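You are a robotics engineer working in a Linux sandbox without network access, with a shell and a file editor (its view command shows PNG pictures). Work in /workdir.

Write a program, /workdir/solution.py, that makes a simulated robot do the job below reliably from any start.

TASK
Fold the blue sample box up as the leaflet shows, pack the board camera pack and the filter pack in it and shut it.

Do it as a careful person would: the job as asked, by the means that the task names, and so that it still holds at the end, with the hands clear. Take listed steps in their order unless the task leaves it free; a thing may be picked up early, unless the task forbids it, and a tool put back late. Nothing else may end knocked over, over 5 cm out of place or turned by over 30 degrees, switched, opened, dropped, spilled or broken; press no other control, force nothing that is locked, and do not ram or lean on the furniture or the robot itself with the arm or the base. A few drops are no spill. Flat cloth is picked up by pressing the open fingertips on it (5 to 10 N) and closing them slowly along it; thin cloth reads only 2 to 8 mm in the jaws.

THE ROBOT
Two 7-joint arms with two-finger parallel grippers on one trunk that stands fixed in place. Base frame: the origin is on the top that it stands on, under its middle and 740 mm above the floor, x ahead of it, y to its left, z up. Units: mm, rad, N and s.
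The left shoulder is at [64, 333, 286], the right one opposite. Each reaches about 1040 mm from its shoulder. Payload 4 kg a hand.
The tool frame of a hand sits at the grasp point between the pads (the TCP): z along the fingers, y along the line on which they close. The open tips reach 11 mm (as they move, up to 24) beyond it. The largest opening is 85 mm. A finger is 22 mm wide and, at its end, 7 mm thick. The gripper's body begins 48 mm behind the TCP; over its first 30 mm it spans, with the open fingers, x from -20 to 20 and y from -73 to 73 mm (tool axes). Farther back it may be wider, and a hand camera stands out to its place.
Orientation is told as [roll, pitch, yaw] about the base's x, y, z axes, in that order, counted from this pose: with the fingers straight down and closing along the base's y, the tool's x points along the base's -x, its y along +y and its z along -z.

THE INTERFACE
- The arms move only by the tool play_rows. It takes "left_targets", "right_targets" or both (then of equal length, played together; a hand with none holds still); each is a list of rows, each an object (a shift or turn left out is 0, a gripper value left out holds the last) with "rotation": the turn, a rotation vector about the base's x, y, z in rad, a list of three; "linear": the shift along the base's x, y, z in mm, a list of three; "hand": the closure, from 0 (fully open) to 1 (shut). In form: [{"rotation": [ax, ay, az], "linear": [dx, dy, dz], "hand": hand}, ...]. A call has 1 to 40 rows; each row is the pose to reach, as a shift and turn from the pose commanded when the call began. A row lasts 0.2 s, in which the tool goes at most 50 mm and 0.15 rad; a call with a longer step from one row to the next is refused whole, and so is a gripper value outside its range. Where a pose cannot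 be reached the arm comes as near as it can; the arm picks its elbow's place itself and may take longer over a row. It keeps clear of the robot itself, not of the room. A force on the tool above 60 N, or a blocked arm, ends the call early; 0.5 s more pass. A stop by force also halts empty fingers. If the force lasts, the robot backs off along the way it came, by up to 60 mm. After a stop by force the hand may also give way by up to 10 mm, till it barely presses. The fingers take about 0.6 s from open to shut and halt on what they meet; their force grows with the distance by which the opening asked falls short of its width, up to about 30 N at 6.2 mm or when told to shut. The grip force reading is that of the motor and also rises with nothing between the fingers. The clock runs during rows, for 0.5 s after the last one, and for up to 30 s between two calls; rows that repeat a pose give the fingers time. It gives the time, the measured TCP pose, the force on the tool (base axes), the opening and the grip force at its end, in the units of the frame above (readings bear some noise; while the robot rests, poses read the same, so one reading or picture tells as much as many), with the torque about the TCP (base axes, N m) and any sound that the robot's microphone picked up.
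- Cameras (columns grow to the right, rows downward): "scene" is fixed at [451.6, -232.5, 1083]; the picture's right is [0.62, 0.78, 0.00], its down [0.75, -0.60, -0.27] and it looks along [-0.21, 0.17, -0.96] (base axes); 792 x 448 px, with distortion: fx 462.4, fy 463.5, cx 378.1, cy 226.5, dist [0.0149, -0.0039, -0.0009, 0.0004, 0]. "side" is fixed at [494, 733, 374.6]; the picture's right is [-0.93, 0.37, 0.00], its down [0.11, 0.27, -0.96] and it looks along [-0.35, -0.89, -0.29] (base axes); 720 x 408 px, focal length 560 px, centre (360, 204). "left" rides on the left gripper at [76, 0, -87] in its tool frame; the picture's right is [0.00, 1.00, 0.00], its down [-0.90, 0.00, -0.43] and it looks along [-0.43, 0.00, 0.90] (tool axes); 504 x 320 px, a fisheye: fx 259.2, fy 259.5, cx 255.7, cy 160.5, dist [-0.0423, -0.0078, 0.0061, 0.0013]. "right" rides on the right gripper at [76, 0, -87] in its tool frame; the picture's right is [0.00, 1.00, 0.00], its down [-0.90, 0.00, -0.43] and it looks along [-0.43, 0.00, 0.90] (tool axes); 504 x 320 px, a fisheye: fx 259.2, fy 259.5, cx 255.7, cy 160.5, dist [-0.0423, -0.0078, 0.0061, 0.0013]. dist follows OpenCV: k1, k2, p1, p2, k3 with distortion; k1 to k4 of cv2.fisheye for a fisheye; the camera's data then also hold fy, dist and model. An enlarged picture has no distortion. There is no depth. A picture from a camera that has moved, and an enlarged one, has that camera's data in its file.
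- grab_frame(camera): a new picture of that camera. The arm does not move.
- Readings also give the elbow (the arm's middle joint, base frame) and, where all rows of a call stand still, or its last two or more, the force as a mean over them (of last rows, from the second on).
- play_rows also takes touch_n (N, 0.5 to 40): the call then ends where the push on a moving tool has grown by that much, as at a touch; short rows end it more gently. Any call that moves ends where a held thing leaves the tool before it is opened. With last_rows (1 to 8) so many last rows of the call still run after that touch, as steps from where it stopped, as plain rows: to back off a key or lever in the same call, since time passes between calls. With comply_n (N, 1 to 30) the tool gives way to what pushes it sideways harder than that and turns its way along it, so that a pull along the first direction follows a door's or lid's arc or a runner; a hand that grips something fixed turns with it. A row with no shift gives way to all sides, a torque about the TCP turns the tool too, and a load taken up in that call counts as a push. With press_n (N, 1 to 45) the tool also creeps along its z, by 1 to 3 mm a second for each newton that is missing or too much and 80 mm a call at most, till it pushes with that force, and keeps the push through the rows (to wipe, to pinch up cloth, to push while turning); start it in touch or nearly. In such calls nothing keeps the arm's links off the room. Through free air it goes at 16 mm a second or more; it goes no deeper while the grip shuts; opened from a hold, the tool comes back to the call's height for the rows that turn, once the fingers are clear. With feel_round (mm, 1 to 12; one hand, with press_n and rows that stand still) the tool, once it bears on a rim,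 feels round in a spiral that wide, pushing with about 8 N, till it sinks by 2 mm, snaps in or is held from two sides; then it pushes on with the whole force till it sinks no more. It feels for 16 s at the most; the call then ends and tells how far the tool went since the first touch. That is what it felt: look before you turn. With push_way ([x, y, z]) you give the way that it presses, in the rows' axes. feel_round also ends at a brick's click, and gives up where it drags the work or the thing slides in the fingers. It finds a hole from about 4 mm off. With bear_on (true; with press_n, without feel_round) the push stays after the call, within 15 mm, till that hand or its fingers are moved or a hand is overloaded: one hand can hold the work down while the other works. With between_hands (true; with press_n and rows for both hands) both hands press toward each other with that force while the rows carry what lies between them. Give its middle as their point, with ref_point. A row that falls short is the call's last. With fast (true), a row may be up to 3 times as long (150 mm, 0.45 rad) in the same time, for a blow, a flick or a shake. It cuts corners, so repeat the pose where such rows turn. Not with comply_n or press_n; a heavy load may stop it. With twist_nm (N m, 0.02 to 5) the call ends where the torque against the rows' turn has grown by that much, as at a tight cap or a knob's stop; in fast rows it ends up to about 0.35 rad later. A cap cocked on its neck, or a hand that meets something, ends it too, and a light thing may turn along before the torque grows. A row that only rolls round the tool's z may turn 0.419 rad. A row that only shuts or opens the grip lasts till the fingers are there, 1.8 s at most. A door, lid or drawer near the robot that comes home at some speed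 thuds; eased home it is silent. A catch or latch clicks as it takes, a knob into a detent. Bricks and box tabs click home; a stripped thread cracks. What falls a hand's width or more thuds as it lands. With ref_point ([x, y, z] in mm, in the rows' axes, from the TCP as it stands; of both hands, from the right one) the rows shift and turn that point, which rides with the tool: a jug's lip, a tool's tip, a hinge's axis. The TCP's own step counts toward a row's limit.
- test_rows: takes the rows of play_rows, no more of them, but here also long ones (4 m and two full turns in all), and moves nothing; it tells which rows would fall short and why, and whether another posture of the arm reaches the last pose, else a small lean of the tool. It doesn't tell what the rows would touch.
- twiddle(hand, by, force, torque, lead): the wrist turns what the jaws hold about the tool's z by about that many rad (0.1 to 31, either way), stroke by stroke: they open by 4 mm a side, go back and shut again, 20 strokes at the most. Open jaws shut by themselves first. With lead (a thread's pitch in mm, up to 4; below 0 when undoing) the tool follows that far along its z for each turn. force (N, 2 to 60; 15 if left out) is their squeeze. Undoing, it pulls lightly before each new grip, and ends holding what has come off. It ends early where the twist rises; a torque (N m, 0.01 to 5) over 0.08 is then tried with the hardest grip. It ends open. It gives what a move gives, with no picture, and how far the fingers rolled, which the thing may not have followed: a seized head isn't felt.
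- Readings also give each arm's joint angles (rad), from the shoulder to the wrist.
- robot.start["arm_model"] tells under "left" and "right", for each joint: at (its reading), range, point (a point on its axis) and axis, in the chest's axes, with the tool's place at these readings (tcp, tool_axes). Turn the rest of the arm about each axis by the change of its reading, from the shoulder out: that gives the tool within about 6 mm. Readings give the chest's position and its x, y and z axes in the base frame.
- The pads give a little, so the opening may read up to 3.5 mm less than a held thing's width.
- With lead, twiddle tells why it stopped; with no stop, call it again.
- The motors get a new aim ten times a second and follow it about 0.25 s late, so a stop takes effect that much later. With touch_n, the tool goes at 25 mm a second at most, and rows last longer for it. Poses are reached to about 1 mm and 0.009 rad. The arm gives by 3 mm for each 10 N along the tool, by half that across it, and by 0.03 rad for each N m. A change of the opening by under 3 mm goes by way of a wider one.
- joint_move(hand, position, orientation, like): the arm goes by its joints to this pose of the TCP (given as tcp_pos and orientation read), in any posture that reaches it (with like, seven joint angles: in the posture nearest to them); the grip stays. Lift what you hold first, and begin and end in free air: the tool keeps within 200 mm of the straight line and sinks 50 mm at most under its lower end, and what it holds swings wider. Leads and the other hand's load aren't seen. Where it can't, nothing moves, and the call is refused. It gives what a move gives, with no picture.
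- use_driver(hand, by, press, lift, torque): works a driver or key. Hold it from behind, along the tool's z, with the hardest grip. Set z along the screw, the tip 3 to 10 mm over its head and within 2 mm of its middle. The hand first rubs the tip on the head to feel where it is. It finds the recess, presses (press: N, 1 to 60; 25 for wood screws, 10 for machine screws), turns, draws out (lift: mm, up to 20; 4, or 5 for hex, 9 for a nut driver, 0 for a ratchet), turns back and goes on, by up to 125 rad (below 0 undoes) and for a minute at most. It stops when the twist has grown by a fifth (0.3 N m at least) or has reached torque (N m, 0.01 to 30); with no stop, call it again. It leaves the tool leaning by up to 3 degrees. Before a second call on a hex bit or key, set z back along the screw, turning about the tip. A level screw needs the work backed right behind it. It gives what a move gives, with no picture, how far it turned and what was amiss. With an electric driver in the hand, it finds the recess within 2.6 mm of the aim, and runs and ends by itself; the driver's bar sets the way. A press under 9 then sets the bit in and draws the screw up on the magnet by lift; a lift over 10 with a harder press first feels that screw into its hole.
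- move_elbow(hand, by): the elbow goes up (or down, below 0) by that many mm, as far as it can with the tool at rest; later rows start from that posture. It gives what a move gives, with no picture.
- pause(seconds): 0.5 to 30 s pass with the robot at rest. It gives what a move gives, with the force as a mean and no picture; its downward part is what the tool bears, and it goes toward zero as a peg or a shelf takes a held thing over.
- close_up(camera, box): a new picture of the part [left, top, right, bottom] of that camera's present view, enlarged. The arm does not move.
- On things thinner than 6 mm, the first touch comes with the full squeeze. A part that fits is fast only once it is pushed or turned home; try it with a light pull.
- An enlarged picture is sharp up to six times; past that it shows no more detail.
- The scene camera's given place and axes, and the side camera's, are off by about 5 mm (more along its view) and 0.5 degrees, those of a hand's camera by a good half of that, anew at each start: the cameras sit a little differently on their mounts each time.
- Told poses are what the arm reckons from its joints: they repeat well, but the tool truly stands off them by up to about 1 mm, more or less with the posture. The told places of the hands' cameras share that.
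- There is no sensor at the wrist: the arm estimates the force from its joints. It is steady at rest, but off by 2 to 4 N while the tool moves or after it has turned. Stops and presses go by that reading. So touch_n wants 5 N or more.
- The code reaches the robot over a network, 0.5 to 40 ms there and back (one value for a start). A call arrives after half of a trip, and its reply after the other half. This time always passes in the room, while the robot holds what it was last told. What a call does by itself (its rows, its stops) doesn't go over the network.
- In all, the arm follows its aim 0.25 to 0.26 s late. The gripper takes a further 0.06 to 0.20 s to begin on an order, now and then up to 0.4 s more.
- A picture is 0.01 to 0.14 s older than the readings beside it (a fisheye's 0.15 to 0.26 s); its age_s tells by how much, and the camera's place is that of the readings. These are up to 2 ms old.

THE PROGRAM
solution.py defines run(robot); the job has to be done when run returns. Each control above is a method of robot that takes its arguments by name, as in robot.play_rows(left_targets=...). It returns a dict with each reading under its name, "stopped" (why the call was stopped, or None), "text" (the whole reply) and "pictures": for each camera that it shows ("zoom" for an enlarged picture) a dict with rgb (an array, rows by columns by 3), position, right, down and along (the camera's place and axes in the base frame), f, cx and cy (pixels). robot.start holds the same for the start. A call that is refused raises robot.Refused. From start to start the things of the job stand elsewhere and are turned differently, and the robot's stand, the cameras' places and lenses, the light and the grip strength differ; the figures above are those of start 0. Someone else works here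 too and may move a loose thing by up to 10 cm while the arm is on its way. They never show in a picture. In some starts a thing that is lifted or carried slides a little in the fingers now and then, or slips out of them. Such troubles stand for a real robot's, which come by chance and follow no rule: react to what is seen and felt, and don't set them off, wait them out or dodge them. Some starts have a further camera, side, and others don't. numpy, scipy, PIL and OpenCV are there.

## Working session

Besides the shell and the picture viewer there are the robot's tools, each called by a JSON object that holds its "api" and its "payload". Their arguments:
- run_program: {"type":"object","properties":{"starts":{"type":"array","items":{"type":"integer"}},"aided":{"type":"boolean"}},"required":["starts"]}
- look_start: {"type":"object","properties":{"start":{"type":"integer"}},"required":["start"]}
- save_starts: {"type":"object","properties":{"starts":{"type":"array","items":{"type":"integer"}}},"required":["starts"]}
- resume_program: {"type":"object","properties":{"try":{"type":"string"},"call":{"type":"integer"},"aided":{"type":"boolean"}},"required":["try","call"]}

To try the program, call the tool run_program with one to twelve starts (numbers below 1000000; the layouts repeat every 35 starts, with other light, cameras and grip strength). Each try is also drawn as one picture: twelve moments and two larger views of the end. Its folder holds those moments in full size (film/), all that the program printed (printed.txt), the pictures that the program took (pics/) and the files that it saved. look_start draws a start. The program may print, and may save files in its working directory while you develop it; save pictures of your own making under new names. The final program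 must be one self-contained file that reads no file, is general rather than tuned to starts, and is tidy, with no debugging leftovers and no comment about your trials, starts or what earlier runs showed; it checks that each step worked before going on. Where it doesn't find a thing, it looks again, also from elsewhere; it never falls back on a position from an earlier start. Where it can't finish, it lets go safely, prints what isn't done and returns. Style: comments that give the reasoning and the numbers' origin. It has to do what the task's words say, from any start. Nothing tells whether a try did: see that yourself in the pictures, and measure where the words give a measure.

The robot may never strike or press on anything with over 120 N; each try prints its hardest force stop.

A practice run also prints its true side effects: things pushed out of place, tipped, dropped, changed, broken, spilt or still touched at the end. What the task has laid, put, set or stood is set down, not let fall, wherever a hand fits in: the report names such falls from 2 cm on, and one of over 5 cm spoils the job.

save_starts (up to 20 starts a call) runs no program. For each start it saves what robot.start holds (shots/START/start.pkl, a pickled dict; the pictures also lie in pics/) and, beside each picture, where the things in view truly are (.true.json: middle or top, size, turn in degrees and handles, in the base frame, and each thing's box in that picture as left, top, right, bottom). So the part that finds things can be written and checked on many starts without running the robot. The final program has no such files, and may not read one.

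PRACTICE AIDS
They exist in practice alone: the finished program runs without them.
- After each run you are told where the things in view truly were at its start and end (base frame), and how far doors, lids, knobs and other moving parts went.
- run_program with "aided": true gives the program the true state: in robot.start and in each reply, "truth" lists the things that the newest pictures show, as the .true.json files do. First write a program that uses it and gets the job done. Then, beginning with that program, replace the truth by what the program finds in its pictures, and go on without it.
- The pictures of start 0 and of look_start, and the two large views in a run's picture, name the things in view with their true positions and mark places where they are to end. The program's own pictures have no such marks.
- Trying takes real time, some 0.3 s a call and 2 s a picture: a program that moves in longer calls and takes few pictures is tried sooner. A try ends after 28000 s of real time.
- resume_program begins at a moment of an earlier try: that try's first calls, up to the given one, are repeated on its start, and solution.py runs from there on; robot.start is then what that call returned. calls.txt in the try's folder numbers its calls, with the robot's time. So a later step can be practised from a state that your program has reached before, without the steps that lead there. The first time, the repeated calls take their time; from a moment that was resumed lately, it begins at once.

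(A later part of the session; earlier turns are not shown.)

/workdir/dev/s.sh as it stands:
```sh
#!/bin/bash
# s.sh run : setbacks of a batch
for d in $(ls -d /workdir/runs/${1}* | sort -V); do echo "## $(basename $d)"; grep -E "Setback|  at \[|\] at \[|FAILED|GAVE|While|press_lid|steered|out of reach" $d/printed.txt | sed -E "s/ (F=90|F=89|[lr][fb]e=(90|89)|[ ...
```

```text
truly, at the start (base frame, mm): blue sample box middle [31.0, 161.0, 2.0], turned -72.0 degrees; board camera pack middle [157.0, 450.0, 10.0], turned -127.0 degrees; blue sample box inside top [34.0, 162.0, 3.0], turned -72.0 degrees; filter pack middle [-3.0, -113.0, 9.0], turned -123.0 degrees; leaflet middle [423.0, 115.0, 133.0], turned -86.0 degrees; blue sample box right lid wing middle [221.0, 118.0, 2.0], turned to 0.0 degrees (shut 90.0, open 0.0); blue sample box tuck flap middle [265.0, 236.0, 2.0], turned to -0.0 degrees (shut 90.0, open 0.0); blue sample box right back ear middle [143.0, 83.0, 2.0], turned to 0.0 degrees (shut 90.0, open 0.0); blue sample box lid middle [190.0, 212.0, 2.0], turned to -0.0 degrees (shut 90.0, open 0.0); blue sample box right inner wall middle [87.0, -16.0, 2.0], turned to 0.0 degrees (shut 90.0, open 0.0); blue sample box right wall top middle [77.0, 16.0, 2.0], turned to 0.0 degrees (shut 90.0, open 0.0); blue sample box back wall middle [111.0, 187.0, 2.0], turned to -0.0 degrees (shut 90.0, open 0.0); blue sample box right outer wall middle [67.0, 48.0, 2.0], turned to -0.0 degrees (shut 90.0, open 0.0); blue sample box left lid wing middle [160.0, 307.0, 2.0], turned to 0.0 degrees (shut 90.0, open 0.0)
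truly, at the end (base frame, mm): blue sample box middle [266.0, 39.0, 2.0], turned 90.0 degrees; blue sample box inside top [262.0, 39.0, 3.0], turned 90.0 degrees; filter pack middle [261.0, 9.0, 12.0], turned 0.0 degrees; leaflet middle [450.0, 120.0, 133.0], turned -87.0 degrees; blue sample box right wall top middle [266.0, 124.0, 63.0], turned to 81.5 degrees (shut 90.0, open 0.0); blue sample box right front ear middle [297.0, 124.0, 31.0], turned to 89.5 degrees (shut 90.0, open 0.0); blue sample box right outer wall middle [266.0, 128.0, 32.0], turned to 89.6 degrees (shut 90.0, open 0.0); blue sample box right inner wall middle [266.0, 120.0, 34.0], turned to 97.7 degrees (shut 90.0, open 0.0); blue sample box right lid wing middle [265.0, 115.0, 38.0], turned to 91.7 degrees (shut 90.0, open 0.0); blue sample box right back ear middle [237.0, 124.0, 30.0], turned to 89.5 degrees (shut 90.0, open 0.0); blue sample box left wall top middle [266.0, -46.0, 63.0], turned to 81.4 degrees (shut 90.0, open 0.0); blue sample box lid middle [266.0, 39.0, 60.0], turned to 91.3 degrees (shut 90.0, open 0.0); blue sample box left front ear middle [296.0, -46.0, 31.0], turned to 89.5 degrees (shut 90.0, open 0.0); blue sample box left outer wall middle [266.0, -49.0, 32.0], turned to 89.6 degrees (shut 90.0, open 0.0); blue sample box front wall middle [320.0, 39.0, 32.0], turned to 89.1 degrees (shut 90.0, open 0.0); blue sample box tuck flap middle [317.0, 39.0, 31.0], turned to 88.3 degrees (shut 90.0, open 0.0)
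truly, parts that move: blue sample box right lid wing turns from 90 (shut) to 0 (open) degrees: 0 at the start, 0 to 156.8 on the way, 91.7 at the end; blue sample box tuck flap turns from 90 (shut) to 0 (open) degrees: -0 at the start, -0 to 110.9 on the way, 88.3 at the end; blue sample box right back ear turns from 90 (shut) to 0 (open) degrees: 0 at the start, -44.5 to 144.1 on the way, 89.5 at the end; blue sample box lid turns from 90 (shut) to 0 (open) degrees: -0 at the start, -2.8 to 91.3 on the way, 91.3 at the end; blue sample box right inner wall turns from 90 (shut) to 0 (open) degrees: 0 at the start, -0.4 to 109.6 on the way, 97.7 at the end; blue sample box right wall top turns from 90 (shut) to 0 (open) degrees: 0 at the start, -0.3 to 95.2 on the way, 81.5 at the end; blue sample box back wall turns from 90 (shut) to 0 (open) degrees: -0 at the start, -0.1 to 152.6 on the way, 86.6 at the end; blue sample box right outer wall turns from 90 (shut) to 0 (open) degrees: -0 at the start, -0.2 to 90.4 on the way, 89.6 at the end

start 4: the program ran to its end; ended at 751 s after 364 calls; force stops 0; side effects: none; picture: runs/053_start4/film.png
truly, at the start (base frame, mm): blue sample box middle [184.0, 39.0, 2.0], turned 61.0 degrees; board camera pack middle [287.0, -353.0, 10.0], turned 63.0 degrees; blue sample box inside top [181.0, 41.0, 3.0], turned 61.0 degrees; filter pack middle [280.0, 334.0, 9.0], turned -78.0 degrees; blue sample box right inner wall middle [274.0, 202.0, 2.0], turned to 0.0 degrees (shut 90.0, open 0.0); blue sample box right wall top middle [258.0, 173.0, 2.0], turned to 0.0 degrees (shut 90.0, open 0.0); blue sample box right front ear middle [309.0, 95.0, 2.0], turned to -0.0 degrees (shut 90.0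, open 0.0); blue sample box right outer wall middle [241.0, 144.0, 2.0], turned to -0.0 degrees (shut 90.0, open 0.0); blue sample box front wall middle [258.0, -1.0, 2.0], turned to 0.0 degrees (shut 90.0, open 0.0); blue sample box left front ear middle [205.0, -96.0, 2.0], turned to -0.0 degrees (shut 90.0, open 0.0); blue sample box right back ear middle [163.0, 174.0, 2.0], turned to 0.0 degrees (shut 90.0, open 0.0)
truly, at the end (base frame, mm): blue sample box middle [266.0, 39.0, 2.0], turned 90.0 degrees; board camera pack middle [261.0, 81.0, 13.0], turned -1.0 degrees; blue sample box inside top [262.0, 39.0, 3.0], turned 90.0 degrees; filter pack middle [260.0, 10.0, 12.0], turned 0.0 degrees; blue sample box right wall top middle [266.0, 124.0, 63.0], turned to 81.0 degrees (shut 90.0, open 0.0); blue sample box right front ear middle [297.0, 124.0, 31.0], turned to 89.5 degrees (shut 90.0, open 0.0); blue sample box right outer wall middle [266.0, 127.0, 32.0], turned to 89.6 degrees (shut 90.0, open 0.0); blue sample box right inner wall middle [266.0, 120.0, 34.0], turned to 98.2 degrees (shut 90.0, open 0.0); blue sample box right lid wing middle [265.0, 115.0, 38.0], turned to 93.0 degrees (shut 90.0, open 0.0); blue sample box right back ear middle [236.0, 124.0, 30.0], turned to 89.5 degrees (shut 90.0, open 0.0); blue sample box left wall top middle [266.0, -46.0, 63.0], turned to 81.4 degrees (shut 90.0, open 0.0); blue sample box lid middle [266.0, 39.0, 60.0], turned to 91.3 degrees (shut 90.0, open 0.0); blue sample box left front ear middle [296.0, -46.0, 31.0], turned to 89.5 degrees (shut 90.0, open 0.0); blue sample box left outer wall middle [266.0, -50.0, 32.0], turned to 89.6 degrees (shut 90.0, open 0.0); blue sample box front wall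 middle [320.0, 39.0, 32.0], turned to 89.1 degrees (shut 90.0, open 0.0); blue sample box tuck flap middle [317.0, 39.0, 31.0], turned to 88.3 degrees (shut 90.0, open 0.0)
truly, parts that move: blue sample box right inner wall turns from 90 (shut) to 0 (open) degrees: 0 at the start, 0 to 109.5 on the way, 98.2 at the end; blue sample box right wall top turns from 90 (shut) to 0 (open) degrees: 0 at the start, 0 to 90.1 on the way, 81 at the end; blue sample box right front ear turns from 90 (shut) to 0 (open) degrees: -0 at the start, -23.3 to 149.1 on the way, 89.5 at the end; blue sample box right outer wall turns from 90 (shut) to 0 (open) degrees: -0 at the start, -0.3 to 90.4 on the way, 89.6 at the end; blue sample box front wall turns from 90 (shut) to 0 (open) degrees: 0 at the start, -8.3 to 146.7 on the way, 89.1 at the end; blue sample box left front ear turns from 90 (shut) to 0 (open) degrees: -0 at the start, -23.3 to 148.6 on the way, 89.5 at the end; blue sample box right back ear turns from 90 (shut) to 0 (open) degrees: 0 at the start, -38.5 to 141.1 on the way, 89.5 at the end; blue sample box right lid wing turns from 90 (shut) to 0 (open) degrees: 0 at the start, 0 to 158.6 on the way, 93 at the end

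start 11: the program ran to its end; ended at 736 s after 366 calls; force stops 0; side effects: none; picture: runs/053_start11/film.png
truly, at the start (base frame, mm): blue sample box middle [219.0, -59.0, 2.0], turned 89.0 degrees; board camera pack middle [278.0, -364.0, 10.0], turned 178.0 degrees; blue sample box inside top [215.0, -59.0, 3.0], turned 89.0 degrees; filter pack middle [195.0, 237.0, 9.0], turned 119.0 degrees; blue sample box right front ear middle [304.0, 48.0, 2.0], turned to -0.0 degrees (shut 90.0, open 0.0); blue sample box front wall middle [303.0, -61.0, 2.0], turned to 0.0 degrees (shut 90.0, open 0.0); blue sample box left front ear middle [300.0, -169.0, 2.0], turned to -0.0 degrees (shut 90.0, open 0.0); blue sample box left inner wall middle [216.0, -245.0, 2.0], turned to 0.0 degrees (shut 90.0, open 0.0); blue sample box right wall top middle [222.0, 94.0, 2.0], turned to 0.0 degrees (shut 90.0, open 0.0); blue sample box right outer wall middle [221.0, 60.0, 2.0], turned to -0.0 degrees (shut 90.0, open 0.0); blue sample box right inner wall middle [222.0, 127.0, 2.0], turned to 0.0 degrees (shut 90.0, open 0.0); blue sample box left wall top middle [216.0, -212.0, 2.0], turned to 0.0 degrees (shut 90.0, open 0.0); blue sample box left outer wall middle [217.0, -178.0, 2.0], turned to -0.0 degrees (shut 90.0, open 0.0)
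truly, at the end (base frame, mm): blue sample box middle [266.0, 40.0, 2.0], turned 90.0 degrees; board camera pack middle [261.0, 83.0, 13.0], turned 179.0 degrees; filter pack middle [262.0, 9.0, 12.0], turned 180.0 degrees; blue sample box right wall top middle [267.0, 125.0, 63.0], turned to 81.7 degrees (shut 90.0, open 0.0); blue sample box right front ear middle [297.0, 125.0, 31.0], turned to 89.5 degrees (shut 90.0, open 0.0); blue sample box right outer wall middle [267.0, 128.0, 32.0], turned to 89.6 degrees (shut 90.0, open 0.0); blue sample box right inner wall middle [267.0, 121.0, 34.0], turned to 97.5 degrees (shut 90.0, open 0.0); blue sample box right lid wing middle [266.0, 116.0, 38.0], turned to 91.8 degrees (shut 90.0, open 0.0); blue sample box right back ear middle [237.0, 125.0, 30.0], turned to 89.5 degrees (shut 90.0, open 0.0); blue sample box left wall top middle [266.0, -45.0, 63.0], turned to 82.4 degrees (shut 90.0, open 0.0); blue sample box lid middle [266.0, 40.0, 61.0], turned to 90.7 degrees (shut 90.0, open 0.0); blue sample box left front ear middle [297.0, -45.0, 31.0], turned to 89.5 degrees (shut 90.0, open 0.0); blue sample box front wall middle [321.0, 40.0, 32.0], turned to 89.1 degrees (shut 90.0, open 0.0); blue sample box tuck flap middle [318.0, 40.0, 32.0], turned to 88.9 degrees (shut 90.0, open 0.0); blue sample box left outer wall middle [266.0, -49.0, 32.0], turned to 89.6 degrees (shut 90.0, open 0.0); blue sample box left inner wall middle [266.0, -42.0, 33.0], turned to 96.9 degrees (shut 90.0, open 0.0)
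truly, parts that move: blue sample box right front ear turns from 90 (shut) to 0 (open) degrees: -0 at the start, -23 to 146.9 on the way, 89.5 at the end; blue sample box front wall turns from 90 (shut) to 0 (open) degrees: 0 at the start, -8.5 to 146.6 on the way, 89.1 at the end; blue sample box left front ear turns from 90 (shut) to 0 (open) degrees: -0 at the start, -23 to 148.4 on the way, 89.5 at the end; blue sample box left inner wall turns from 90 (shut) to 0 (open) degrees: 0 at the start, 0 to 109.6 on the way, 96.9 at the end; blue sample box right wall top turns from 90 (shut) to 0 (open) degrees: 0 at the start, -0.1 to 91.3 on the way, 81.7 at the end; blue sample box right outer wall turns from 90 (shut) to 0 (open) degrees: -0 at the start, -0.3 to 90.4 on the way, 89.6 at the end; blue sample box right inner wall turns from 90 (shut) to 0 (open) degrees: 0 at the start, -0.1 to 109.3 on the way, 97.5 at the end; blue sample box left wall top turns from 90 (shut) to 0 (open) degrees: 0 at the start, -0.2 to 97.7 on the way, 82.4 at the end

start 12: the program ran to its end; ended at 759 s after 369 calls; force stops 0; side effects: none; picture: runs/053_start12/film.png
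truly, at the start (base frame, mm): blue sample box middle [235.0, -97.0, 2.0], turned 63.0 degrees; board camera pack middle [201.0, -406.0, 10.0], turned 30.0 degrees; blue sample box inside top [232.0, -96.0, 3.0], turned 63.0 degrees; filter pack middle [183.0, 307.0, 9.0], turned 131.0 degrees; blue sample box left front ear middle [261.0, -232.0, 2.0], turned to -0.0 degrees (shut 90.0, open 0.0); blue sample box right front ear middle [358.0, -38.0, 2.0], turned to -0.0 degrees (shut 90.0, open 0.0); blue sample box right inner wall middle [319.0, 69.0, 2.0], turned to 0.0 degrees (shut 90.0, open 0.0); blue sample box front wall middle [310.0, -135.0, 2.0], turned to 0.0 degrees (shut 90.0, open 0.0); blue sample box right wall top middle [304.0, 39.0, 2.0], turned to 0.0 degrees (shut 90.0, open 0.0); blue sample box right outer wall middle [289.0, 9.0, 2.0], turned to -0.0 degrees (shut 90.0, open 0.0); blue sample box left wall top middle [166.0, -234.0, 2.0], turned to 0.0 degrees (shut 90.0, open 0.0); blue sample box left inner wall middle [151.0, -264.0, 2.0], turned to 0.0 degrees (shut 90.0, open 0.0); blue sample box left outer wall middle [182.0, -204.0, 2.0], turned to -0.0 degrees (shut 90.0, open 0.0)
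truly, at the end (base frame, mm): blue sample box middle [268.0, 39.0, 2.0], turned 90.0 degrees; board camera pack middle [260.0, 78.0, 13.0], turned 5.0 degrees; blue sample box inside top [264.0, 39.0, 3.0], turned 90.0 degrees; filter pack middle [262.0, 7.0, 12.0], turned -180.0 degrees; blue sample box right wall top middle [268.0, 124.0, 63.0], turned to 86.1 degrees (shut 90.0, open 0.0); blue sample box right front ear middle [299.0, 124.0, 31.0], turned to 89.5 degrees (shut 90.0, open 0.0); blue sample box right outer wall middle [268.0, 128.0, 32.0], turned to 89.6 degrees (shut 90.0, open 0.0); blue sample box right inner wall middle [268.0, 121.0, 33.0], turned to 93.2 degrees (shut 90.0, open 0.0); blue sample box right lid wing middle [267.0, 114.0, 38.0], turned to 94.4 degrees (shut 90.0, open 0.0); blue sample box right back ear middle [238.0, 124.0, 30.0], turned to 89.5 degrees (shut 90.0, open 0.0); blue sample box left wall top middle [268.0, -46.0, 63.0], turned to 81.9 degrees (shut 90.0, open 0.0); blue sample box lid middle [268.0, 39.0, 60.0], turned to 91.3 degrees (shut 90.0, open 0.0); blue sample box left front ear middle [298.0, -46.0, 31.0], turned to 89.5 degrees (shut 90.0, open 0.0); blue sample box left outer wall middle [268.0, -49.0, 32.0], turned to 89.6 degrees (shut 90.0, open 0.0); blue sample box front wall middle [322.0, 39.0, 32.0], turned to 89.1 degrees (shut 90.0, open 0.0); blue sample box tuck flap middle [319.0, 39.0, 31.0], turned to 88.3 degrees (shut 90.0, open 0.0)
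truly, parts that move: blue sample box left front ear turns from 90 (shut) to 0 (open) degrees: -0 at the start, -21.3 to 148.9 on the way, 89.5 at the end; blue sample box right front ear turns from 90 (shut) to 0 (open) degrees: -0 at the start, -21.3 to 151.1 on the way, 89.5 at the end; blue sample box right inner wall turns from 90 (shut) to 0 (open) degrees: 0 at the start, -0.1 to 109.2 on the way, 93.2 at the end; blue sample box front wall turns from 90 (shut) to 0 (open) degrees: 0 at the start, -8.2 to 145.9 on the way, 89.1 at the end; blue sample box right wall top turns from 90 (shut) to 0 (open) degrees: 0 at the start, -0.2 to 95.2 on the way, 86.1 at the end; blue sample box right outer wall turns from 90 (shut) to 0 (open) degrees: -0 at the start, -0.2 to 90.4 on the way, 89.6 at the end; blue sample box left wall top turns from 90 (shut) to 0 (open) degrees: 0 at the start, -0.2 to 98.7 on the way, 81.9 at the end; blue sample box left inner wall turns from 90 (shut) to 0 (open) degrees: 0 at the start, 0 to 109.1 on the way, 97.3 at the end

start 13: the program ran to its end; ended at 398 s after 233 calls; force stops 0; side effects: none; picture: runs/053_start13/film.png
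truly, at the start (base frame, mm): blue sample box middle [174.0, -100.0, 2.0], turned 85.0 degrees; board camera pack middle [60.0, -530.0, 10.0], turned -166.0 degrees; blue sample box inside top [170.0, -99.0, 3.0], turned 85.0 degrees; filter pack middle [208.0, 199.0, 9.0], turned 174.0 degrees; blue sample box right front ear middle [266.0, 2.0, 2.0], turned to -0.0 degrees (shut 90.0, open 0.0); blue sample box front wall middle [258.0, -107.0, 2.0], turned to 0.0 degrees (shut 90.0, open 0.0); blue sample box right outer wall middle [184.0, 19.0, 2.0], turned to -0.0 degrees (shut 90.0, open 0.0); blue sample box right wall top middle [187.0, 53.0, 2.0], turned to 0.0 degrees (shut 90.0, open 0.0); blue sample box right inner wall middle [190.0, 86.0, 2.0], turned to 0.0 degrees (shut 90.0, open 0.0); blue sample box left front ear middle [248.0, -215.0, 2.0], turned to -0.0 degrees (shut 90.0, open 0.0); blue sample box right back ear middle [101.0, 16.0, 2.0], turned to 0.0 degrees (shut 90.0, open 0.0); blue sample box left outer wall middle [164.0, -218.0, 2.0], turned to -0.0 degrees (shut 90.0, open 0.0); blue sample box back wall middle [90.0, -92.0, 2.0], turned to -0.0 degrees (shut 90.0, open 0.0); blue sample box left wall top middle [161.0, -252.0, 2.0], turned to 0.0 degrees (shut 90.0, open 0.0); blue sample box left inner wall middle [158.0, -285.0, 2.0], turned to 0.0 degrees (shut 90.0, open 0.0); blue sample box left back ear middle [82.0, -201.0, 2.0], turned to 0.0 degrees (shut 90.0, open 0.0)
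truly, at the end (base frame, mm): blue sample box middle [212.0, -11.0, 2.0], turned 91.0 degrees; board camera pack middle [60.0, -530.0, 10.0], turned -166.0 degrees; blue sample box inside top [208.0, -11.0, 3.0], turned 91.0 degrees; filter pack middle [247.0, 372.0, 9.0], turned -180.0 degrees; blue sample box left inner wall middle [215.0, -197.0, 2.0], turned to 0.0 degrees (shut 90.0, open 0.0); blue sample box right inner wall middle [208.0, 175.0, 2.0], turned to -0.1 degrees (shut 90.0, open 0.0); blue sample box left wall top middle [214.0, -164.0, 2.0], turned to 0.0 degrees (shut 90.0, open 0.0); blue sample box left front ear middle [296.0, -119.0, 2.0], turned to 0.3 degrees (shut 90.0, open 0.0); blue sample box right wall top middle [209.0, 141.0, 2.0], turned to -0.1 degrees (shut 90.0, open 0.0); blue sample box left outer wall middle [214.0, -130.0, 2.0], turned to 0.2 degrees (shut 90.0, open 0.0); blue sample box right front ear middle [293.0, 99.0, 2.0], turned to 0.5 degrees (shut 90.0, open 0.0); blue sample box right outer wall middle [210.0, 108.0, 2.0], turned to 0.1 degrees (shut 90.0, open 0.0); blue sample box left back ear middle [130.0, -121.0, 2.0], turned to 0.5 degrees (shut 90.0, open 0.0)
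truly, parts that move: blue sample box right front ear turns from 90 (shut) to 0 (open) degrees: -0 at the start, -0 to 0.5 on the way, 0.5 at the end; blue sample box front wall turns from 90 (shut) to 0 (open) degrees: 0 at the start, 0 to 0.3 on the way, 0.3 at the end; blue sample box right outer wall turns from 90 (shut) to 0 (open) degrees: -0 at the start, -0 to 0.1 on the way, 0.1 at the end; blue sample box right wall top turns from 90 (shut) to 0 (open) degrees: 0 at the start, -0.1 to 0 on the way, -0.1 at the end; blue sample box right inner wall turns from 90 (shut) to 0 (open) degrees: 0 at the start, -0.1 to 0 on the way, -0.1 at the end; blue sample box left front ear turns from 90 (shut) to 0 (open) degrees: -0 at the start, -0 to 0.3 on the way, 0.3 at the end; blue sample box right back ear turns from 90 (shut) to 0 (open) degrees: 0 at the start, 0 to 0.4 on the way, 0.4 at the end; blue sample box left outer wall turns from 90 (shut) to 0 (open) degrees: -0 at the start, -0 to 0.3 on the way, 0.2 at the end

start 26: the program ran to its end; ended at 1005 s after 495 calls; force stops 0; side effects: none; picture: runs/053_start26/film.png
truly, at the start (base frame, mm): blue sample box middle [94.0, -157.0, 2.0], turned -102.0 degrees; board camera pack middle [61.0, 193.0, 10.0], turned -129.0 degrees; blue sample box inside top [98.0, -158.0, 3.0], turned -102.0 degrees; filter pack middle [206.0, -406.0, 9.0], turned 76.0 degrees; leaflet middle [464.0, -69.0, 133.0], turned -84.0 degrees; blue sample box left lid wing middle [278.0, -94.0, 2.0], turned to 0.0 degrees (shut 90.0, open 0.0); blue sample box tuck flap middle [335.0, -208.0, 2.0], turned to -0.0 degrees (shut 90.0, open 0.0); blue sample box right lid wing middle [238.0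, -289.0, 2.0], turned to 0.0 degrees (shut 90.0, open 0.0)
truly, at the end (base frame, mm): blue sample box middle [267.0, 39.0, 2.0], turned 90.0 degrees; board camera pack middle [262.0, 81.0, 13.0], turned 0.0 degrees; blue sample box inside top [263.0, 39.0, 3.0], turned 90.0 degrees; filter pack middle [261.0, 8.0, 12.0], turned 1.0 degrees; blue sample box right wall top middle [267.0, 125.0, 63.0], turned to 81.9 degrees (shut 90.0, open 0.0); blue sample box right front ear middle [298.0, 124.0, 31.0], turned to 89.5 degrees (shut 90.0, open 0.0); blue sample box right outer wall middle [267.0, 128.0, 32.0], turned to 89.6 degrees (shut 90.0, open 0.0); blue sample box right inner wall middle [267.0, 121.0, 34.0], turned to 97.3 degrees (shut 90.0, open 0.0); blue sample box right lid wing middle [263.0, 115.0, 38.0], turned to 93.1 degrees (shut 90.0, open 0.0); blue sample box right back ear middle [236.0, 125.0, 32.0], turned to 89.5 degrees (shut 90.0, open 0.0); leaflet middle [467.0, -67.0, 133.0], turned -85.0 degrees; blue sample box left wall top middle [267.0, -46.0, 63.0], turned to 83.9 degrees (shut 90.0, open 0.0); blue sample box lid middle [263.0, 39.0, 60.0], turned to 94.7 degrees (shut 90.0, open 0.0); blue sample box left outer wall middle [267.0, -49.0, 32.0], turned to 89.6 degrees (shut 90.0, open 0.0); blue sample box front wall middle [321.0, 39.0, 32.0], turned to 89.8 degrees (shut 90.0, open 0.0); blue sample box tuck flap middle [317.0, 39.0, 31.0], turned to 84.5 degrees (shut 90.0, open 0.0)
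truly, parts that move: blue sample box left lid wing turns from 90 (shut) to 0 (open) degrees: 0 at the start, -0.1 to 159.3 on the way, 93.4 at the end; blue sample box tuck flap turns from 90 (shut) to 0 (open) degrees: -0 at the start, -0 to 111.8 on the way, 84.5 at the end; blue sample box right lid wing turns from 90 (shut) to 0 (open) degrees: 0 at the start, 0 to 158.9 on the way, 93.1 at the end; blue sample box lid turns from 90 (shut) to 0 (open) degrees: -0 at the start, -2.4 to 94.7 on the way, 94.7 at the end; blue sample box right back ear turns from 90 (shut) to 0 (open) degrees: 0 at the start, -45.7 to 142.9 on the way, 89.5 at the end; blue sample box back wall turns from 90 (shut) to 0 (open) degrees: -0 at the start, -0.1 to 153 on the way, 86.2 at the end; blue sample box right inner wall turns from 90 (shut) to 0 (open) degrees: 0 at the start, -0.1 to 109.4 on the way, 97.3 at the end; blue sample box right wall top turns from 90 (shut) to 0 (open) degrees: 0 at the start, -0.1 to 95.6 on the way, 81.9 at the end

start 33: the program ran to its end; ended at 1026 s after 516 calls; force stops 1, the hardest at 60 N; side effects: none; picture: runs/053_start33/film.png
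truly, at the start (base frame, mm): blue sample box middle [85.0, 164.0, 2.0], turned -72.0 degrees; board camera pack middle [224.0, 469.0, 10.0], turned 41.0 degrees; blue sample box inside top [89.0, 166.0, 3.0], turned -72.0 degrees; filter pack middle [191.0, -206.0, 9.0], turned 154.0 degrees; leaflet middle [471.0, 184.0, 133.0], turned -90.0 degrees; blue sample box right lid wing middle [276.0, 123.0, 2.0], turned to 0.0 degrees (shut 90.0, open 0.0); blue sample box right back ear middle [198.0, 87.0, 2.0], turned to 0.0 degrees (shut 90.0, open 0.0); blue sample box tuck flap middle [319.0, 242.0, 2.0], turned to -0.0 degrees (shut 90.0, open 0.0); blue sample box right inner wall middle [144.0, -12.0, 2.0], turned to 0.0 degrees (shut 90.0, open 0.0); blue sample box lid middle [244.0, 217.0, 2.0], turned to -0.0 degrees (shut 90.0, open 0.0); blue sample box right wall top middle [133.0, 19.0, 2.0], turned to 0.0 degrees (shut 90.0, open 0.0); blue sample box right outer wall middle [123.0, 52.0, 2.0], turned to -0.0 degrees (shut 90.0, open 0.0); blue sample box back wall middle [166.0, 191.0, 2.0], turned to -0.0 degrees (shut 90.0, open 0.0)
truly, at the end (base frame, mm): blue sample box middle [264.0, 39.0, 2.0], turned 90.0 degrees; board camera pack middle [258.0, 82.0, 13.0], turned 2.0 degrees; blue sample box inside top [260.0, 39.0, 3.0], turned 90.0 degrees; leaflet middle [471.0, 184.0, 133.0], turned -90.0 degrees; blue sample box right wall top middle [264.0, 124.0, 63.0], turned to 81.3 degrees (shut 90.0, open 0.0); blue sample box right front ear middle [295.0, 124.0, 31.0], turned to 89.5 degrees (shut 90.0, open 0.0); blue sample box right outer wall middle [264.0, 128.0, 32.0], turned to 89.6 degrees (shut 90.0, open 0.0); blue sample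 box right inner wall middle [264.0, 120.0, 34.0], turned to 97.9 degrees (shut 90.0, open 0.0); blue sample box right lid wing middle [263.0, 115.0, 38.0], turned to 93.1 degrees (shut 90.0, open 0.0); blue sample box right back ear middle [235.0, 124.0, 30.0], turned to 89.5 degrees (shut 90.0, open 0.0); blue sample box left wall top middle [264.0, -46.0, 63.0], turned to 82.5 degrees (shut 90.0, open 0.0); blue sample box lid middle [264.0, 39.0, 60.0], turned to 91.1 degrees (shut 90.0, open 0.0); blue sample box left front ear middle [295.0, -46.0, 31.0], turned to 89.5 degrees (shut 90.0, open 0.0); blue sample box front wall middle [319.0, 39.0, 32.0], turned to 89.1 degrees (shut 90.0, open 0.0); blue sample box tuck flap middle [316.0, 39.0, 31.0], turned to 88.4 degrees (shut 90.0, open 0.0); blue sample box left outer wall middle [264.0, -49.0, 32.0], turned to 89.6 degrees (shut 90.0, open 0.0)
truly, parts that move: blue sample box right lid wing turns from 90 (shut) to 0 (open) degrees: 0 at the start, -0.3 to 158.5 on the way, 93.1 at the end; blue sample box right back ear turns from 90 (shut) to 0 (open) degrees: 0 at the start, -39.7 to 141.7 on the way, 89.5 at the end; blue sample box tuck flap turns from 90 (shut) to 0 (open) degrees: -0 at the start, -0 to 110 on the way, 88.4 at the end; blue sample box right inner wall turns from 90 (shut) to 0 (open) degrees: 0 at the start, -0.1 to 110 on the way, 97.9 at the end; blue sample box lid turns from 90 (shut) to 0 (open) degrees: -0 at the start, -2.4 to 91.1 on the way, 91.1 at the end; blue sample box right wall top turns from 90 (shut) to 0 (open) degrees: 0 at the start, -0.2 to 93 on the way, 81.3 at the end; blue sample box right outer wall turns from 90 (shut) to 0 (open) degrees: -0 at the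 start, -0.4 to 90.4 on the way, 89.6 at the end; blue sample box back wall turns from 90 (shut) to 0 (open) degrees: -0 at the start, -0 to 151.3 on the way, 86.8 at the end

start 14: the program ran to its end; ended at 709 s after 331 calls; force stops 0; side effects: none; picture: runs/053_start14/film.png
truly, at the start (base frame, mm): blue sample box middle [246.0, -61.0, 2.0], turned 97.0 degrees; board camera pack middle [309.0, -397.0, 10.0], turned -74.0 degrees; blue sample box inside top [243.0, -62.0, 3.0], turned 97.0 degrees; filter pack middle [165.0, 350.0, 9.0], turned 75.0 degrees; blue sample box right front ear middle [315.0, 57.0, 2.0], turned to -0.0 degrees (shut 90.0, open 0.0); blue sample box front wall middle [330.0, -51.0, 2.0], turned to 0.0 degrees (shut 90.0, open 0.0); blue sample box right outer wall middle [231.0, 57.0, 2.0], turned to -0.0 degrees (shut 90.0, open 0.0); blue sample box right wall top middle [227.0, 90.0, 2.0], turned to 0.0 degrees (shut 90.0, open 0.0); blue sample box right inner wall middle [223.0, 123.0, 2.0], turned to 0.0 degrees (shut 90.0, open 0.0); blue sample box left front ear middle [343.0, -159.0, 2.0], turned to -0.0 degrees (shut 90.0, open 0.0); blue sample box left inner wall middle [270.0, -246.0, 2.0], turned to 0.0 degrees (shut 90.0, open 0.0); blue sample box left wall top middle [266.0, -213.0, 2.0], turned to 0.0 degrees (shut 90.0, open 0.0); blue sample box left outer wall middle [261.0, -179.0, 2.0], turned to -0.0 degrees (shut 90.0, open 0.0)
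truly, at the end (base frame, mm): blue sample box middle [267.0, 41.0, 2.0], turned 90.0 degrees; board camera pack middle [261.0, 80.0, 13.0], turned 0.0 degrees; blue sample box inside top [263.0, 41.0, 3.0], turned 90.0 degrees; filter pack middle [263.0, 7.0, 12.0], turned 180.0 degrees; blue sample box right wall top middle [267.0, 126.0, 63.0], turned to 82.4 degrees (shut 90.0, open 0.0); blue sample box right front ear middle [298.0, 126.0, 31.0], turned to 89.5 degrees (shut 90.0, open 0.0); blue sample box right outer wall middle [267.0, 129.0, 32.0], turned to 89.6 degrees (shut 90.0, open 0.0); blue sample box right inner wall middle [267.0, 122.0, 33.0], turned to 96.8 degrees (shut 90.0, open 0.0); blue sample box right lid wing middle [266.0, 116.0, 38.0], turned to 95.2 degrees (shut 90.0, open 0.0); blue sample box right back ear middle [237.0, 126.0, 30.0], turned to 89.5 degrees (shut 90.0, open 0.0); blue sample box left wall top middle [267.0, -44.0, 63.0], turned to 81.2 degrees (shut 90.0, open 0.0); blue sample box lid middle [267.0, 41.0, 61.0], turned to 90.8 degrees (shut 90.0, open 0.0); blue sample box front wall middle [322.0, 41.0, 32.0], turned to 89.1 degrees (shut 90.0, open 0.0); blue sample box tuck flap middle [319.0, 41.0, 32.0], turned to 88.8 degrees (shut 90.0, open 0.0); blue sample box left front ear middle [298.0, -44.0, 31.0], turned to 89.5 degrees (shut 90.0, open 0.0); blue sample box left outer wall middle [267.0, -48.0, 32.0], turned to 89.6 degrees (shut 90.0, open 0.0)
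truly, parts that move: blue sample box right front ear turns from 90 (shut) to 0 (open) degrees: -0 at the start, -20.3 to 146.4 on the way, 89.5 at the end; blue sample box front wall turns from 90 (shut) to 0 (open) degrees: 0 at the start, -8.5 to 145.6 on the way, 89.1 at the end; blue sample box right outer wall turns from 90 (shut) to 0 (open) degrees: -0 at the start, -0.2 to 90.4 on the way, 89.6 at the end; blue sample box right wall top turns from 90 (shut) to 0 (open) degrees: 0 at the start, -0.1 to 97.5 on the way, 82.4 at the end; blue sample box right inner wall turns from 90 (shut) to 0 (open) degrees: 0 at the start, 0 to 109.3 on the way, 96.8 at the end; blue sample box left front ear turns from 90 (shut) to 0 (open) degrees: -0 at the start, -20.3 to 145.7 on the way, 89.5 at the end; blue sample box left inner wall turns from 90 (shut) to 0 (open) degrees: 0 at the start, 0 to 110.3 on the way, 98 at the end; blue sample box left wall top turns from 90 (shut) to 0 (open) degrees: 0 at the start, -0.2 to 98.7 on the way, 81.2 at the end

start 15: the program ran to its end; ended at 890 s after 461 calls; force stops 2, the hardest at 60 N; side effects: none; picture: runs/053_start15/film.png
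truly, at the start (base frame, mm): blue sample box middle [195.0, -91.0, 2.0], turned 73.0 degrees; board camera pack middle [155.0, -405.0, 10.0], turned 148.0 degrees; blue sample box inside top [191.0, -90.0, 3.0], turned 73.0 degrees; filter pack middle [125.0, 147.0, 9.0], turned -168.0 degrees; blue sample box right front ear middle [306.0, -11.0, 2.0], turned to -0.0 degrees (shut 90.0, open 0.0); blue sample box front wall middle [276.0, -115.0, 2.0], turned to 0.0 degrees (shut 90.0, open 0.0); blue sample box right outer wall middle [230.0, 23.0, 2.0], turned to -0.0 degrees (shut 90.0, open 0.0); blue sample box right wall top middle [239.0, 55.0, 2.0], turned to 0.0 degrees (shut 90.0, open 0.0); blue sample box right inner wall middle [249.0, 87.0, 2.0], turned to 0.0 degrees (shut 90.0, open 0.0); blue sample box right back ear middle [147.0, 37.0, 2.0], turned to 0.0 degrees (shut 90.0, open 0.0); blue sample box left front ear middle [244.0, -219.0, 2.0], turned to -0.0 degrees (shut 90.0, open 0.0); blue sample box back wall middle [114.0, -67.0, 2.0], turned to -0.0 degrees (shut 90.0, open 0.0); blue sample box left outer wall middle [161.0, -205.0, 2.0], turned to -0.0 degrees (shut 90.0, open 0.0); blue sample box left wall top middle [151.0, -237.0, 2.0], turned to 0.0 degrees (shut 90.0, open 0.0); blue sample box right lid wing middle [63.0, 53.0, 2.0], turned to 0.0 degrees (shut 90.0, open 0.0); blue sample box left back ear middle [84.0, -171.0, 2.0], turned to 0.0 degrees (shut 90.0, open 0.0)
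truly, at the end (base frame, mm): blue sample box middle [266.0, 40.0, 2.0], turned 90.0 degrees; board camera pack middle [262.0, 83.0, 13.0], turned 179.0 degrees; blue sample box inside top [262.0, 40.0, 3.0], turned 90.0 degrees; filter pack middle [260.0, 10.0, 12.0], turned 180.0 degrees; blue sample box right wall top middle [266.0, 125.0, 63.0], turned to 81.0 degrees (shut 90.0, open 0.0); blue sample box right front ear middle [297.0, 125.0, 31.0], turned to 89.5 degrees (shut 90.0, open 0.0); blue sample box right outer wall middle [266.0, 129.0, 32.0], turned to 89.6 degrees (shut 90.0, open 0.0); blue sample box right inner wall middle [266.0, 122.0, 34.0], turned to 98.3 degrees (shut 90.0, open 0.0); blue sample box right lid wing middle [265.0, 116.0, 38.0], turned to 94.2 degrees (shut 90.0, open 0.0); blue sample box right back ear middle [237.0, 125.0, 30.0], turned to 89.5 degrees (shut 90.0, open 0.0); blue sample box left wall top middle [266.0, -45.0, 63.0], turned to 81.7 degrees (shut 90.0, open 0.0); blue sample box lid middle [266.0, 40.0, 60.0], turned to 91.3 degrees (shut 90.0, open 0.0); blue sample box front wall middle [321.0, 40.0, 32.0], turned to 89.1 degrees (shut 90.0, open 0.0); blue sample box left front ear middle [297.0, -45.0, 31.0], turned to 89.5 degrees (shut 90.0, open 0.0); blue sample box tuck flap middle [318.0, 40.0, 31.0], turned to 88.3 degrees (shut 90.0, open 0.0); blue sample box left outer wall middle [266.0, -48.0, 32.0], turned to 89.6 degrees (shut 90.0, open 0.0)
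truly, parts that move: blue sample box right front ear turns from 90 (shut) to 0 (open) degrees: -0 at the start, -18.7 to 147.3 on the way, 89.5 at the end; blue sample box front wall turns from 90 (shut) to 0 (open) degrees: 0 at the start, -9 to 145 on the way, 89.1 at the end; blue sample box right outer wall turns from 90 (shut) to 0 (open) degrees: -0 at the start, -0.2 to 90.4 on the way, 89.6 at the end; blue sample box right wall top turns from 90 (shut) to 0 (open) degrees: 0 at the start, -0.1 to 94.8 on the way, 81 at the end; blue sample box right inner wall turns from 90 (shut) to 0 (open) degrees: 0 at the start, -0.1 to 109.6 on the way, 98.3 at the end; blue sample box right back ear turns from 90 (shut) to 0 (open) degrees: 0 at the start, -40 to 142.4 on the way, 89.5 at the end; blue sample box left front ear turns from 90 (shut) to 0 (open) degrees: -0 at the start, -18.7 to 149.1 on the way, 89.5 at the end; blue sample box back wall turns from 90 (shut) to 0 (open) degrees: -0 at the start, -0 to 151.4 on the way, 85.9 at the end
```

```bash
cd /workdir/dev; N=8 W=210 ./s.sh 053; wc -l src/*; ls ../runs | tail -15
```

```text
## 053_start1
Setback: the left hand did not get hold of the filter pack
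  [17] at [clear_table:1140, put_aside:1127, pick:1093, grasp:713] t=50 L(287 62 29) F(-1 -1 -0) o0 R(360 -419 245) F(-3 -5 -4) o85 box(246 -209 2)82,0 
Setback: the left hand lost its hold
  [33] at [clear_table:1140, put_aside:1128, move:701, move_both:682, check_holds:621] t=77 L(251 371 44) F(-1 -3 6) o0 R(360 -419 245) F(-1 -5 -5) o85 box(246 -209 2)82,0 
  steered t=747 box(266 39 2)90,0 rt=82 ri=97 lt=81 L=65 rw=95 lw=94 T=107
  press_lid 60.9 t=756 box(266 39 2)90,0 rt=82 ri=97 lt=81 L=92 rw=95 lw=94 T=88
## 053_start4
  steered t=732 box(265 39 2)90,0 rt=81 ri=98 lt=81 L=64 rw=93 lw=93 T=110
  press_lid 60.6 t=741 box(266 39 2)90,0 rt=81 ri=98 lt=81 L=91 rw=93 lw=93 T=88
## 053_start8
Setback: a wing sprang back too far
  [303] at [fold_wing:1703, check_folds:963] t=616 L(320 150 245) F(-0 0 -1) o85 R(297 -124 56) F(-1 0 -2) o10 box(266 -39 2)90,0 B=85 rt=80 ri=99 lt=82 li=98 L=-1 lw=1
  steered t=748 box(267 38 2)90,0 rt=81 ri=98 lt=83 L=65 rw=97 lw=95 T=108
  press_lid 60.5 t=758 box(267 38 2)90,0 rt=81 ri=98 lt=83 L=92 rw=97 lw=95 T=88
## 053_start11
Setback: the tabs of a side wall did not click home
  [218] at [fold_side:1591] t=460 L(264 85 57) F(0 -0 4) o9 R(256 -84 114) F(-0 -1 -1) o0 box(251 -1 2)90,0 rt=81 ri=99 lt=70 li=109 rw=1 lw=1
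  steered t=718 box(266 40 2)90,0 rt=82 ri=98 lt=82 L=63 rw=92 lw=93 T=109
  press_lid 60.9 t=728 box(266 40 2)90,0 rt=82 ri=98 lt=82 L=91 rw=92 lw=93 T=89
## 053_start12
  steered t=740 box(267 39 2)90,0 rt=86 ri=93 lt=82 L=63 rw=94 lw=97 T=110
  press_lid 60.4 t=750 box(268 39 2)90,0 rt=86 ri=93 lt=82 L=91 rw=94 lw=97 T=88
## 053_start13
Setback: the left hand did not get hold of a wall of the box
  [75] at [raise_flat_front:1807, raise_front:1336, grasp_wall:884, grasp:713] t=151 L(264 51 60) F(-2 -0 -1) o0 R(188 -50 28) F(0 -4 42) o0 box(211 -11 2)91,0 
Setback: the left hand did not get hold of a wall of the box
  [113] at [raise_flat_front:1807, raise_front:1336, grasp_wall:884, grasp:713] t=210 L(264 51 60) F(1 0 0) o0 R(187 -48 28) F(-2 -3 42) o0 box(211 -11 2)91,0 
Setback: the left hand did not get hold of a wall of the box
  [149] at [raise_flat_front:1807, raise_front:1336, grasp_wall:884, grasp:713] t=267 L(264 51 61) F(1 0 0) o0 R(188 -50 28) F(-3 -4 44) o0 box(211 -11 2)91,0 
Setback: the left hand did not get hold of a wall of the box
  [185] at [raise_flat_front:1807, raise_front:1336, grasp_wall:884, grasp:713] t=325 L(265 52 60) F(2 0 1) o0 R(188 -49 28) F(-2 -2 42) o0 box(211 -11 2)91,0 
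## 053_start14
  steered t=688 box(266 41 2)90,0 rt=82 ri=97 lt=81 L=65 rw=95 lw=95 T=109
  press_lid 60.4 t=698 box(267 41 2)90,0 rt=82 ri=97 lt=81 L=91 rw=95 lw=95 T=89
## 053_start15
Setback: the left hand did not get hold of a wall of the box
  [73] at [raise_flat_front:1807, raise_front:1336, grasp_wall:884, grasp:713] t=151 L(275 34 60) F(-1 1 -1) o0 R(175 -44 28) F(-1 -3 43) o0 box(208 -11 2)77,0 F=4
Setback: a move was stopped: stopped in row 3 (right hand): the force on the tool passed its limit at 60 N (the readings are from after the stop); the commanded pose is now the measured one
  [104] at [raise_flat_front:1807, raise_front:1328, lift_front_edge:1316, move:701, move_both:694] t=197 L(289 18 17) F(1 0 -0) o85 R(174 -44 28) F(-2 -1 6) o0 box(206 -10 2)78,0 F=6
Setback: a move was stopped: stopped in row 3 (right hand): the force on the tool passed its limit at 60 N (the readings are from after the stop); the commanded pose is now the measured one
  [137] at [raise_flat_front:1807, raise_front:1328, lift_front_edge:1316, move:701, move_both:694] t=254 L(285 18 17) F(-1 -1 -1) o85 R(173 -42 28) F(0 2 3) o0 box(201 -11 2)79,0 F=6
  steered t=869 box(266 41 2)90,0 rt=81 ri=98 lt=82 L=64 rw=94 lw=91 T=108
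  press_lid 60.5 t=879 box(266 40 2)90,0 rt=81 ri=98 lt=82 L=91 rw=94 lw=91 T=88
## 053_start23
Setback: the left hand did not get hold of the board camera pack
  [338] at [pack_in:1641, pick:1093, grasp:713] t=694 L(253 371 29) F(-0 1 0) o0 R(359 -421 245) F(1 -0 -2) o85 box(249 0 2)90,0 B=86 rt=81 ri=99 lt=80 rw=1 lw=1
  steered t=914 box(266 40 2)90,0 rt=81 ri=98 lt=81 L=64 rw=93 lw=94 T=110
  press_lid 60.5 t=923 box(266 40 2)90,0 rt=81 ri=98 lt=81 L=91 rw=93 lw=94 T=88
## 053_start26
Setback: the left hand did not get hold of the board camera pack
  [344] at [pack_in:1641, pick:1093, grasp:713] t=716 L(248 371 29) F(0 0 0) o0 R(359 -420 245) F(-2 0 -3) o85 box(250 0 2)90,0 leaf465 B=86 rt=81 ri=98 lt=83 rw=1 lw=1
  steered t=985 box(267 40 2)90,0 rt=82 ri=97 lt=84 li=95 L=70 rw=93 lw=93 T=104
  press_lid 60.4 t=995 box(267 39 2)90,0 rt=82 ri=97 lt=84 li=95 L=95 rw=93 lw=93 T=84
## 053_start31
  steered t=897 box(266 39 2)90,0 rt=82 ri=98 lt=81 L=64 rw=92 lw=94 T=109
  press_lid 61.0 t=906 box(266 39 2)90,0 rt=82 ri=98 lt=81 L=91 rw=92 lw=94 T=88
## 053_start33
Setback: a move was stopped: stopped in row 3 (left hand): the force on the tool passed its limit at 60 N (the readings are from after the stop); the commanded pose is now the measured one
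  [45] at [raise_flat_front:1806, square_up:1292, drag:1202, shift:704, move:701, move_both:694] t=102 L(174 16 19) F(1 1 2) o70 R(360 -418 245) F(-1 -0 -0) o85 box(67 179 2)-54,0 
Setback: the blank could not be brought between the arms
  [198] at [raise_flat_front:1806, square_up:1293] t=387 L(220 -6 201) F(0 -1 -0) o70 R(360 -419 245) F(-1 -1 -2) o84 box(185 14 2)79,0 
  steered t=1007 box(264 39 2)90,0 rt=81 ri=98 lt=82 L=64 rw=93 lw=93 T=108
  press_lid 60.9 t=1017 box(264 39 2)90,0 rt=81 ri=98 lt=82 L=91 rw=93 lw=93 T=88
  210 src/1_geo.py
  246 src/2_see.py
  274 src/3_arms.py
  564 src/4_job.py
  554 src/5_fold.py
 1848 total
052_start7
052_start8
052_start9
053_start1
053_start11
053_start12
053_start13
053_start14
053_start15
053_start23
053_start26
053_start31
053_start33
053_start4
053_start8
```

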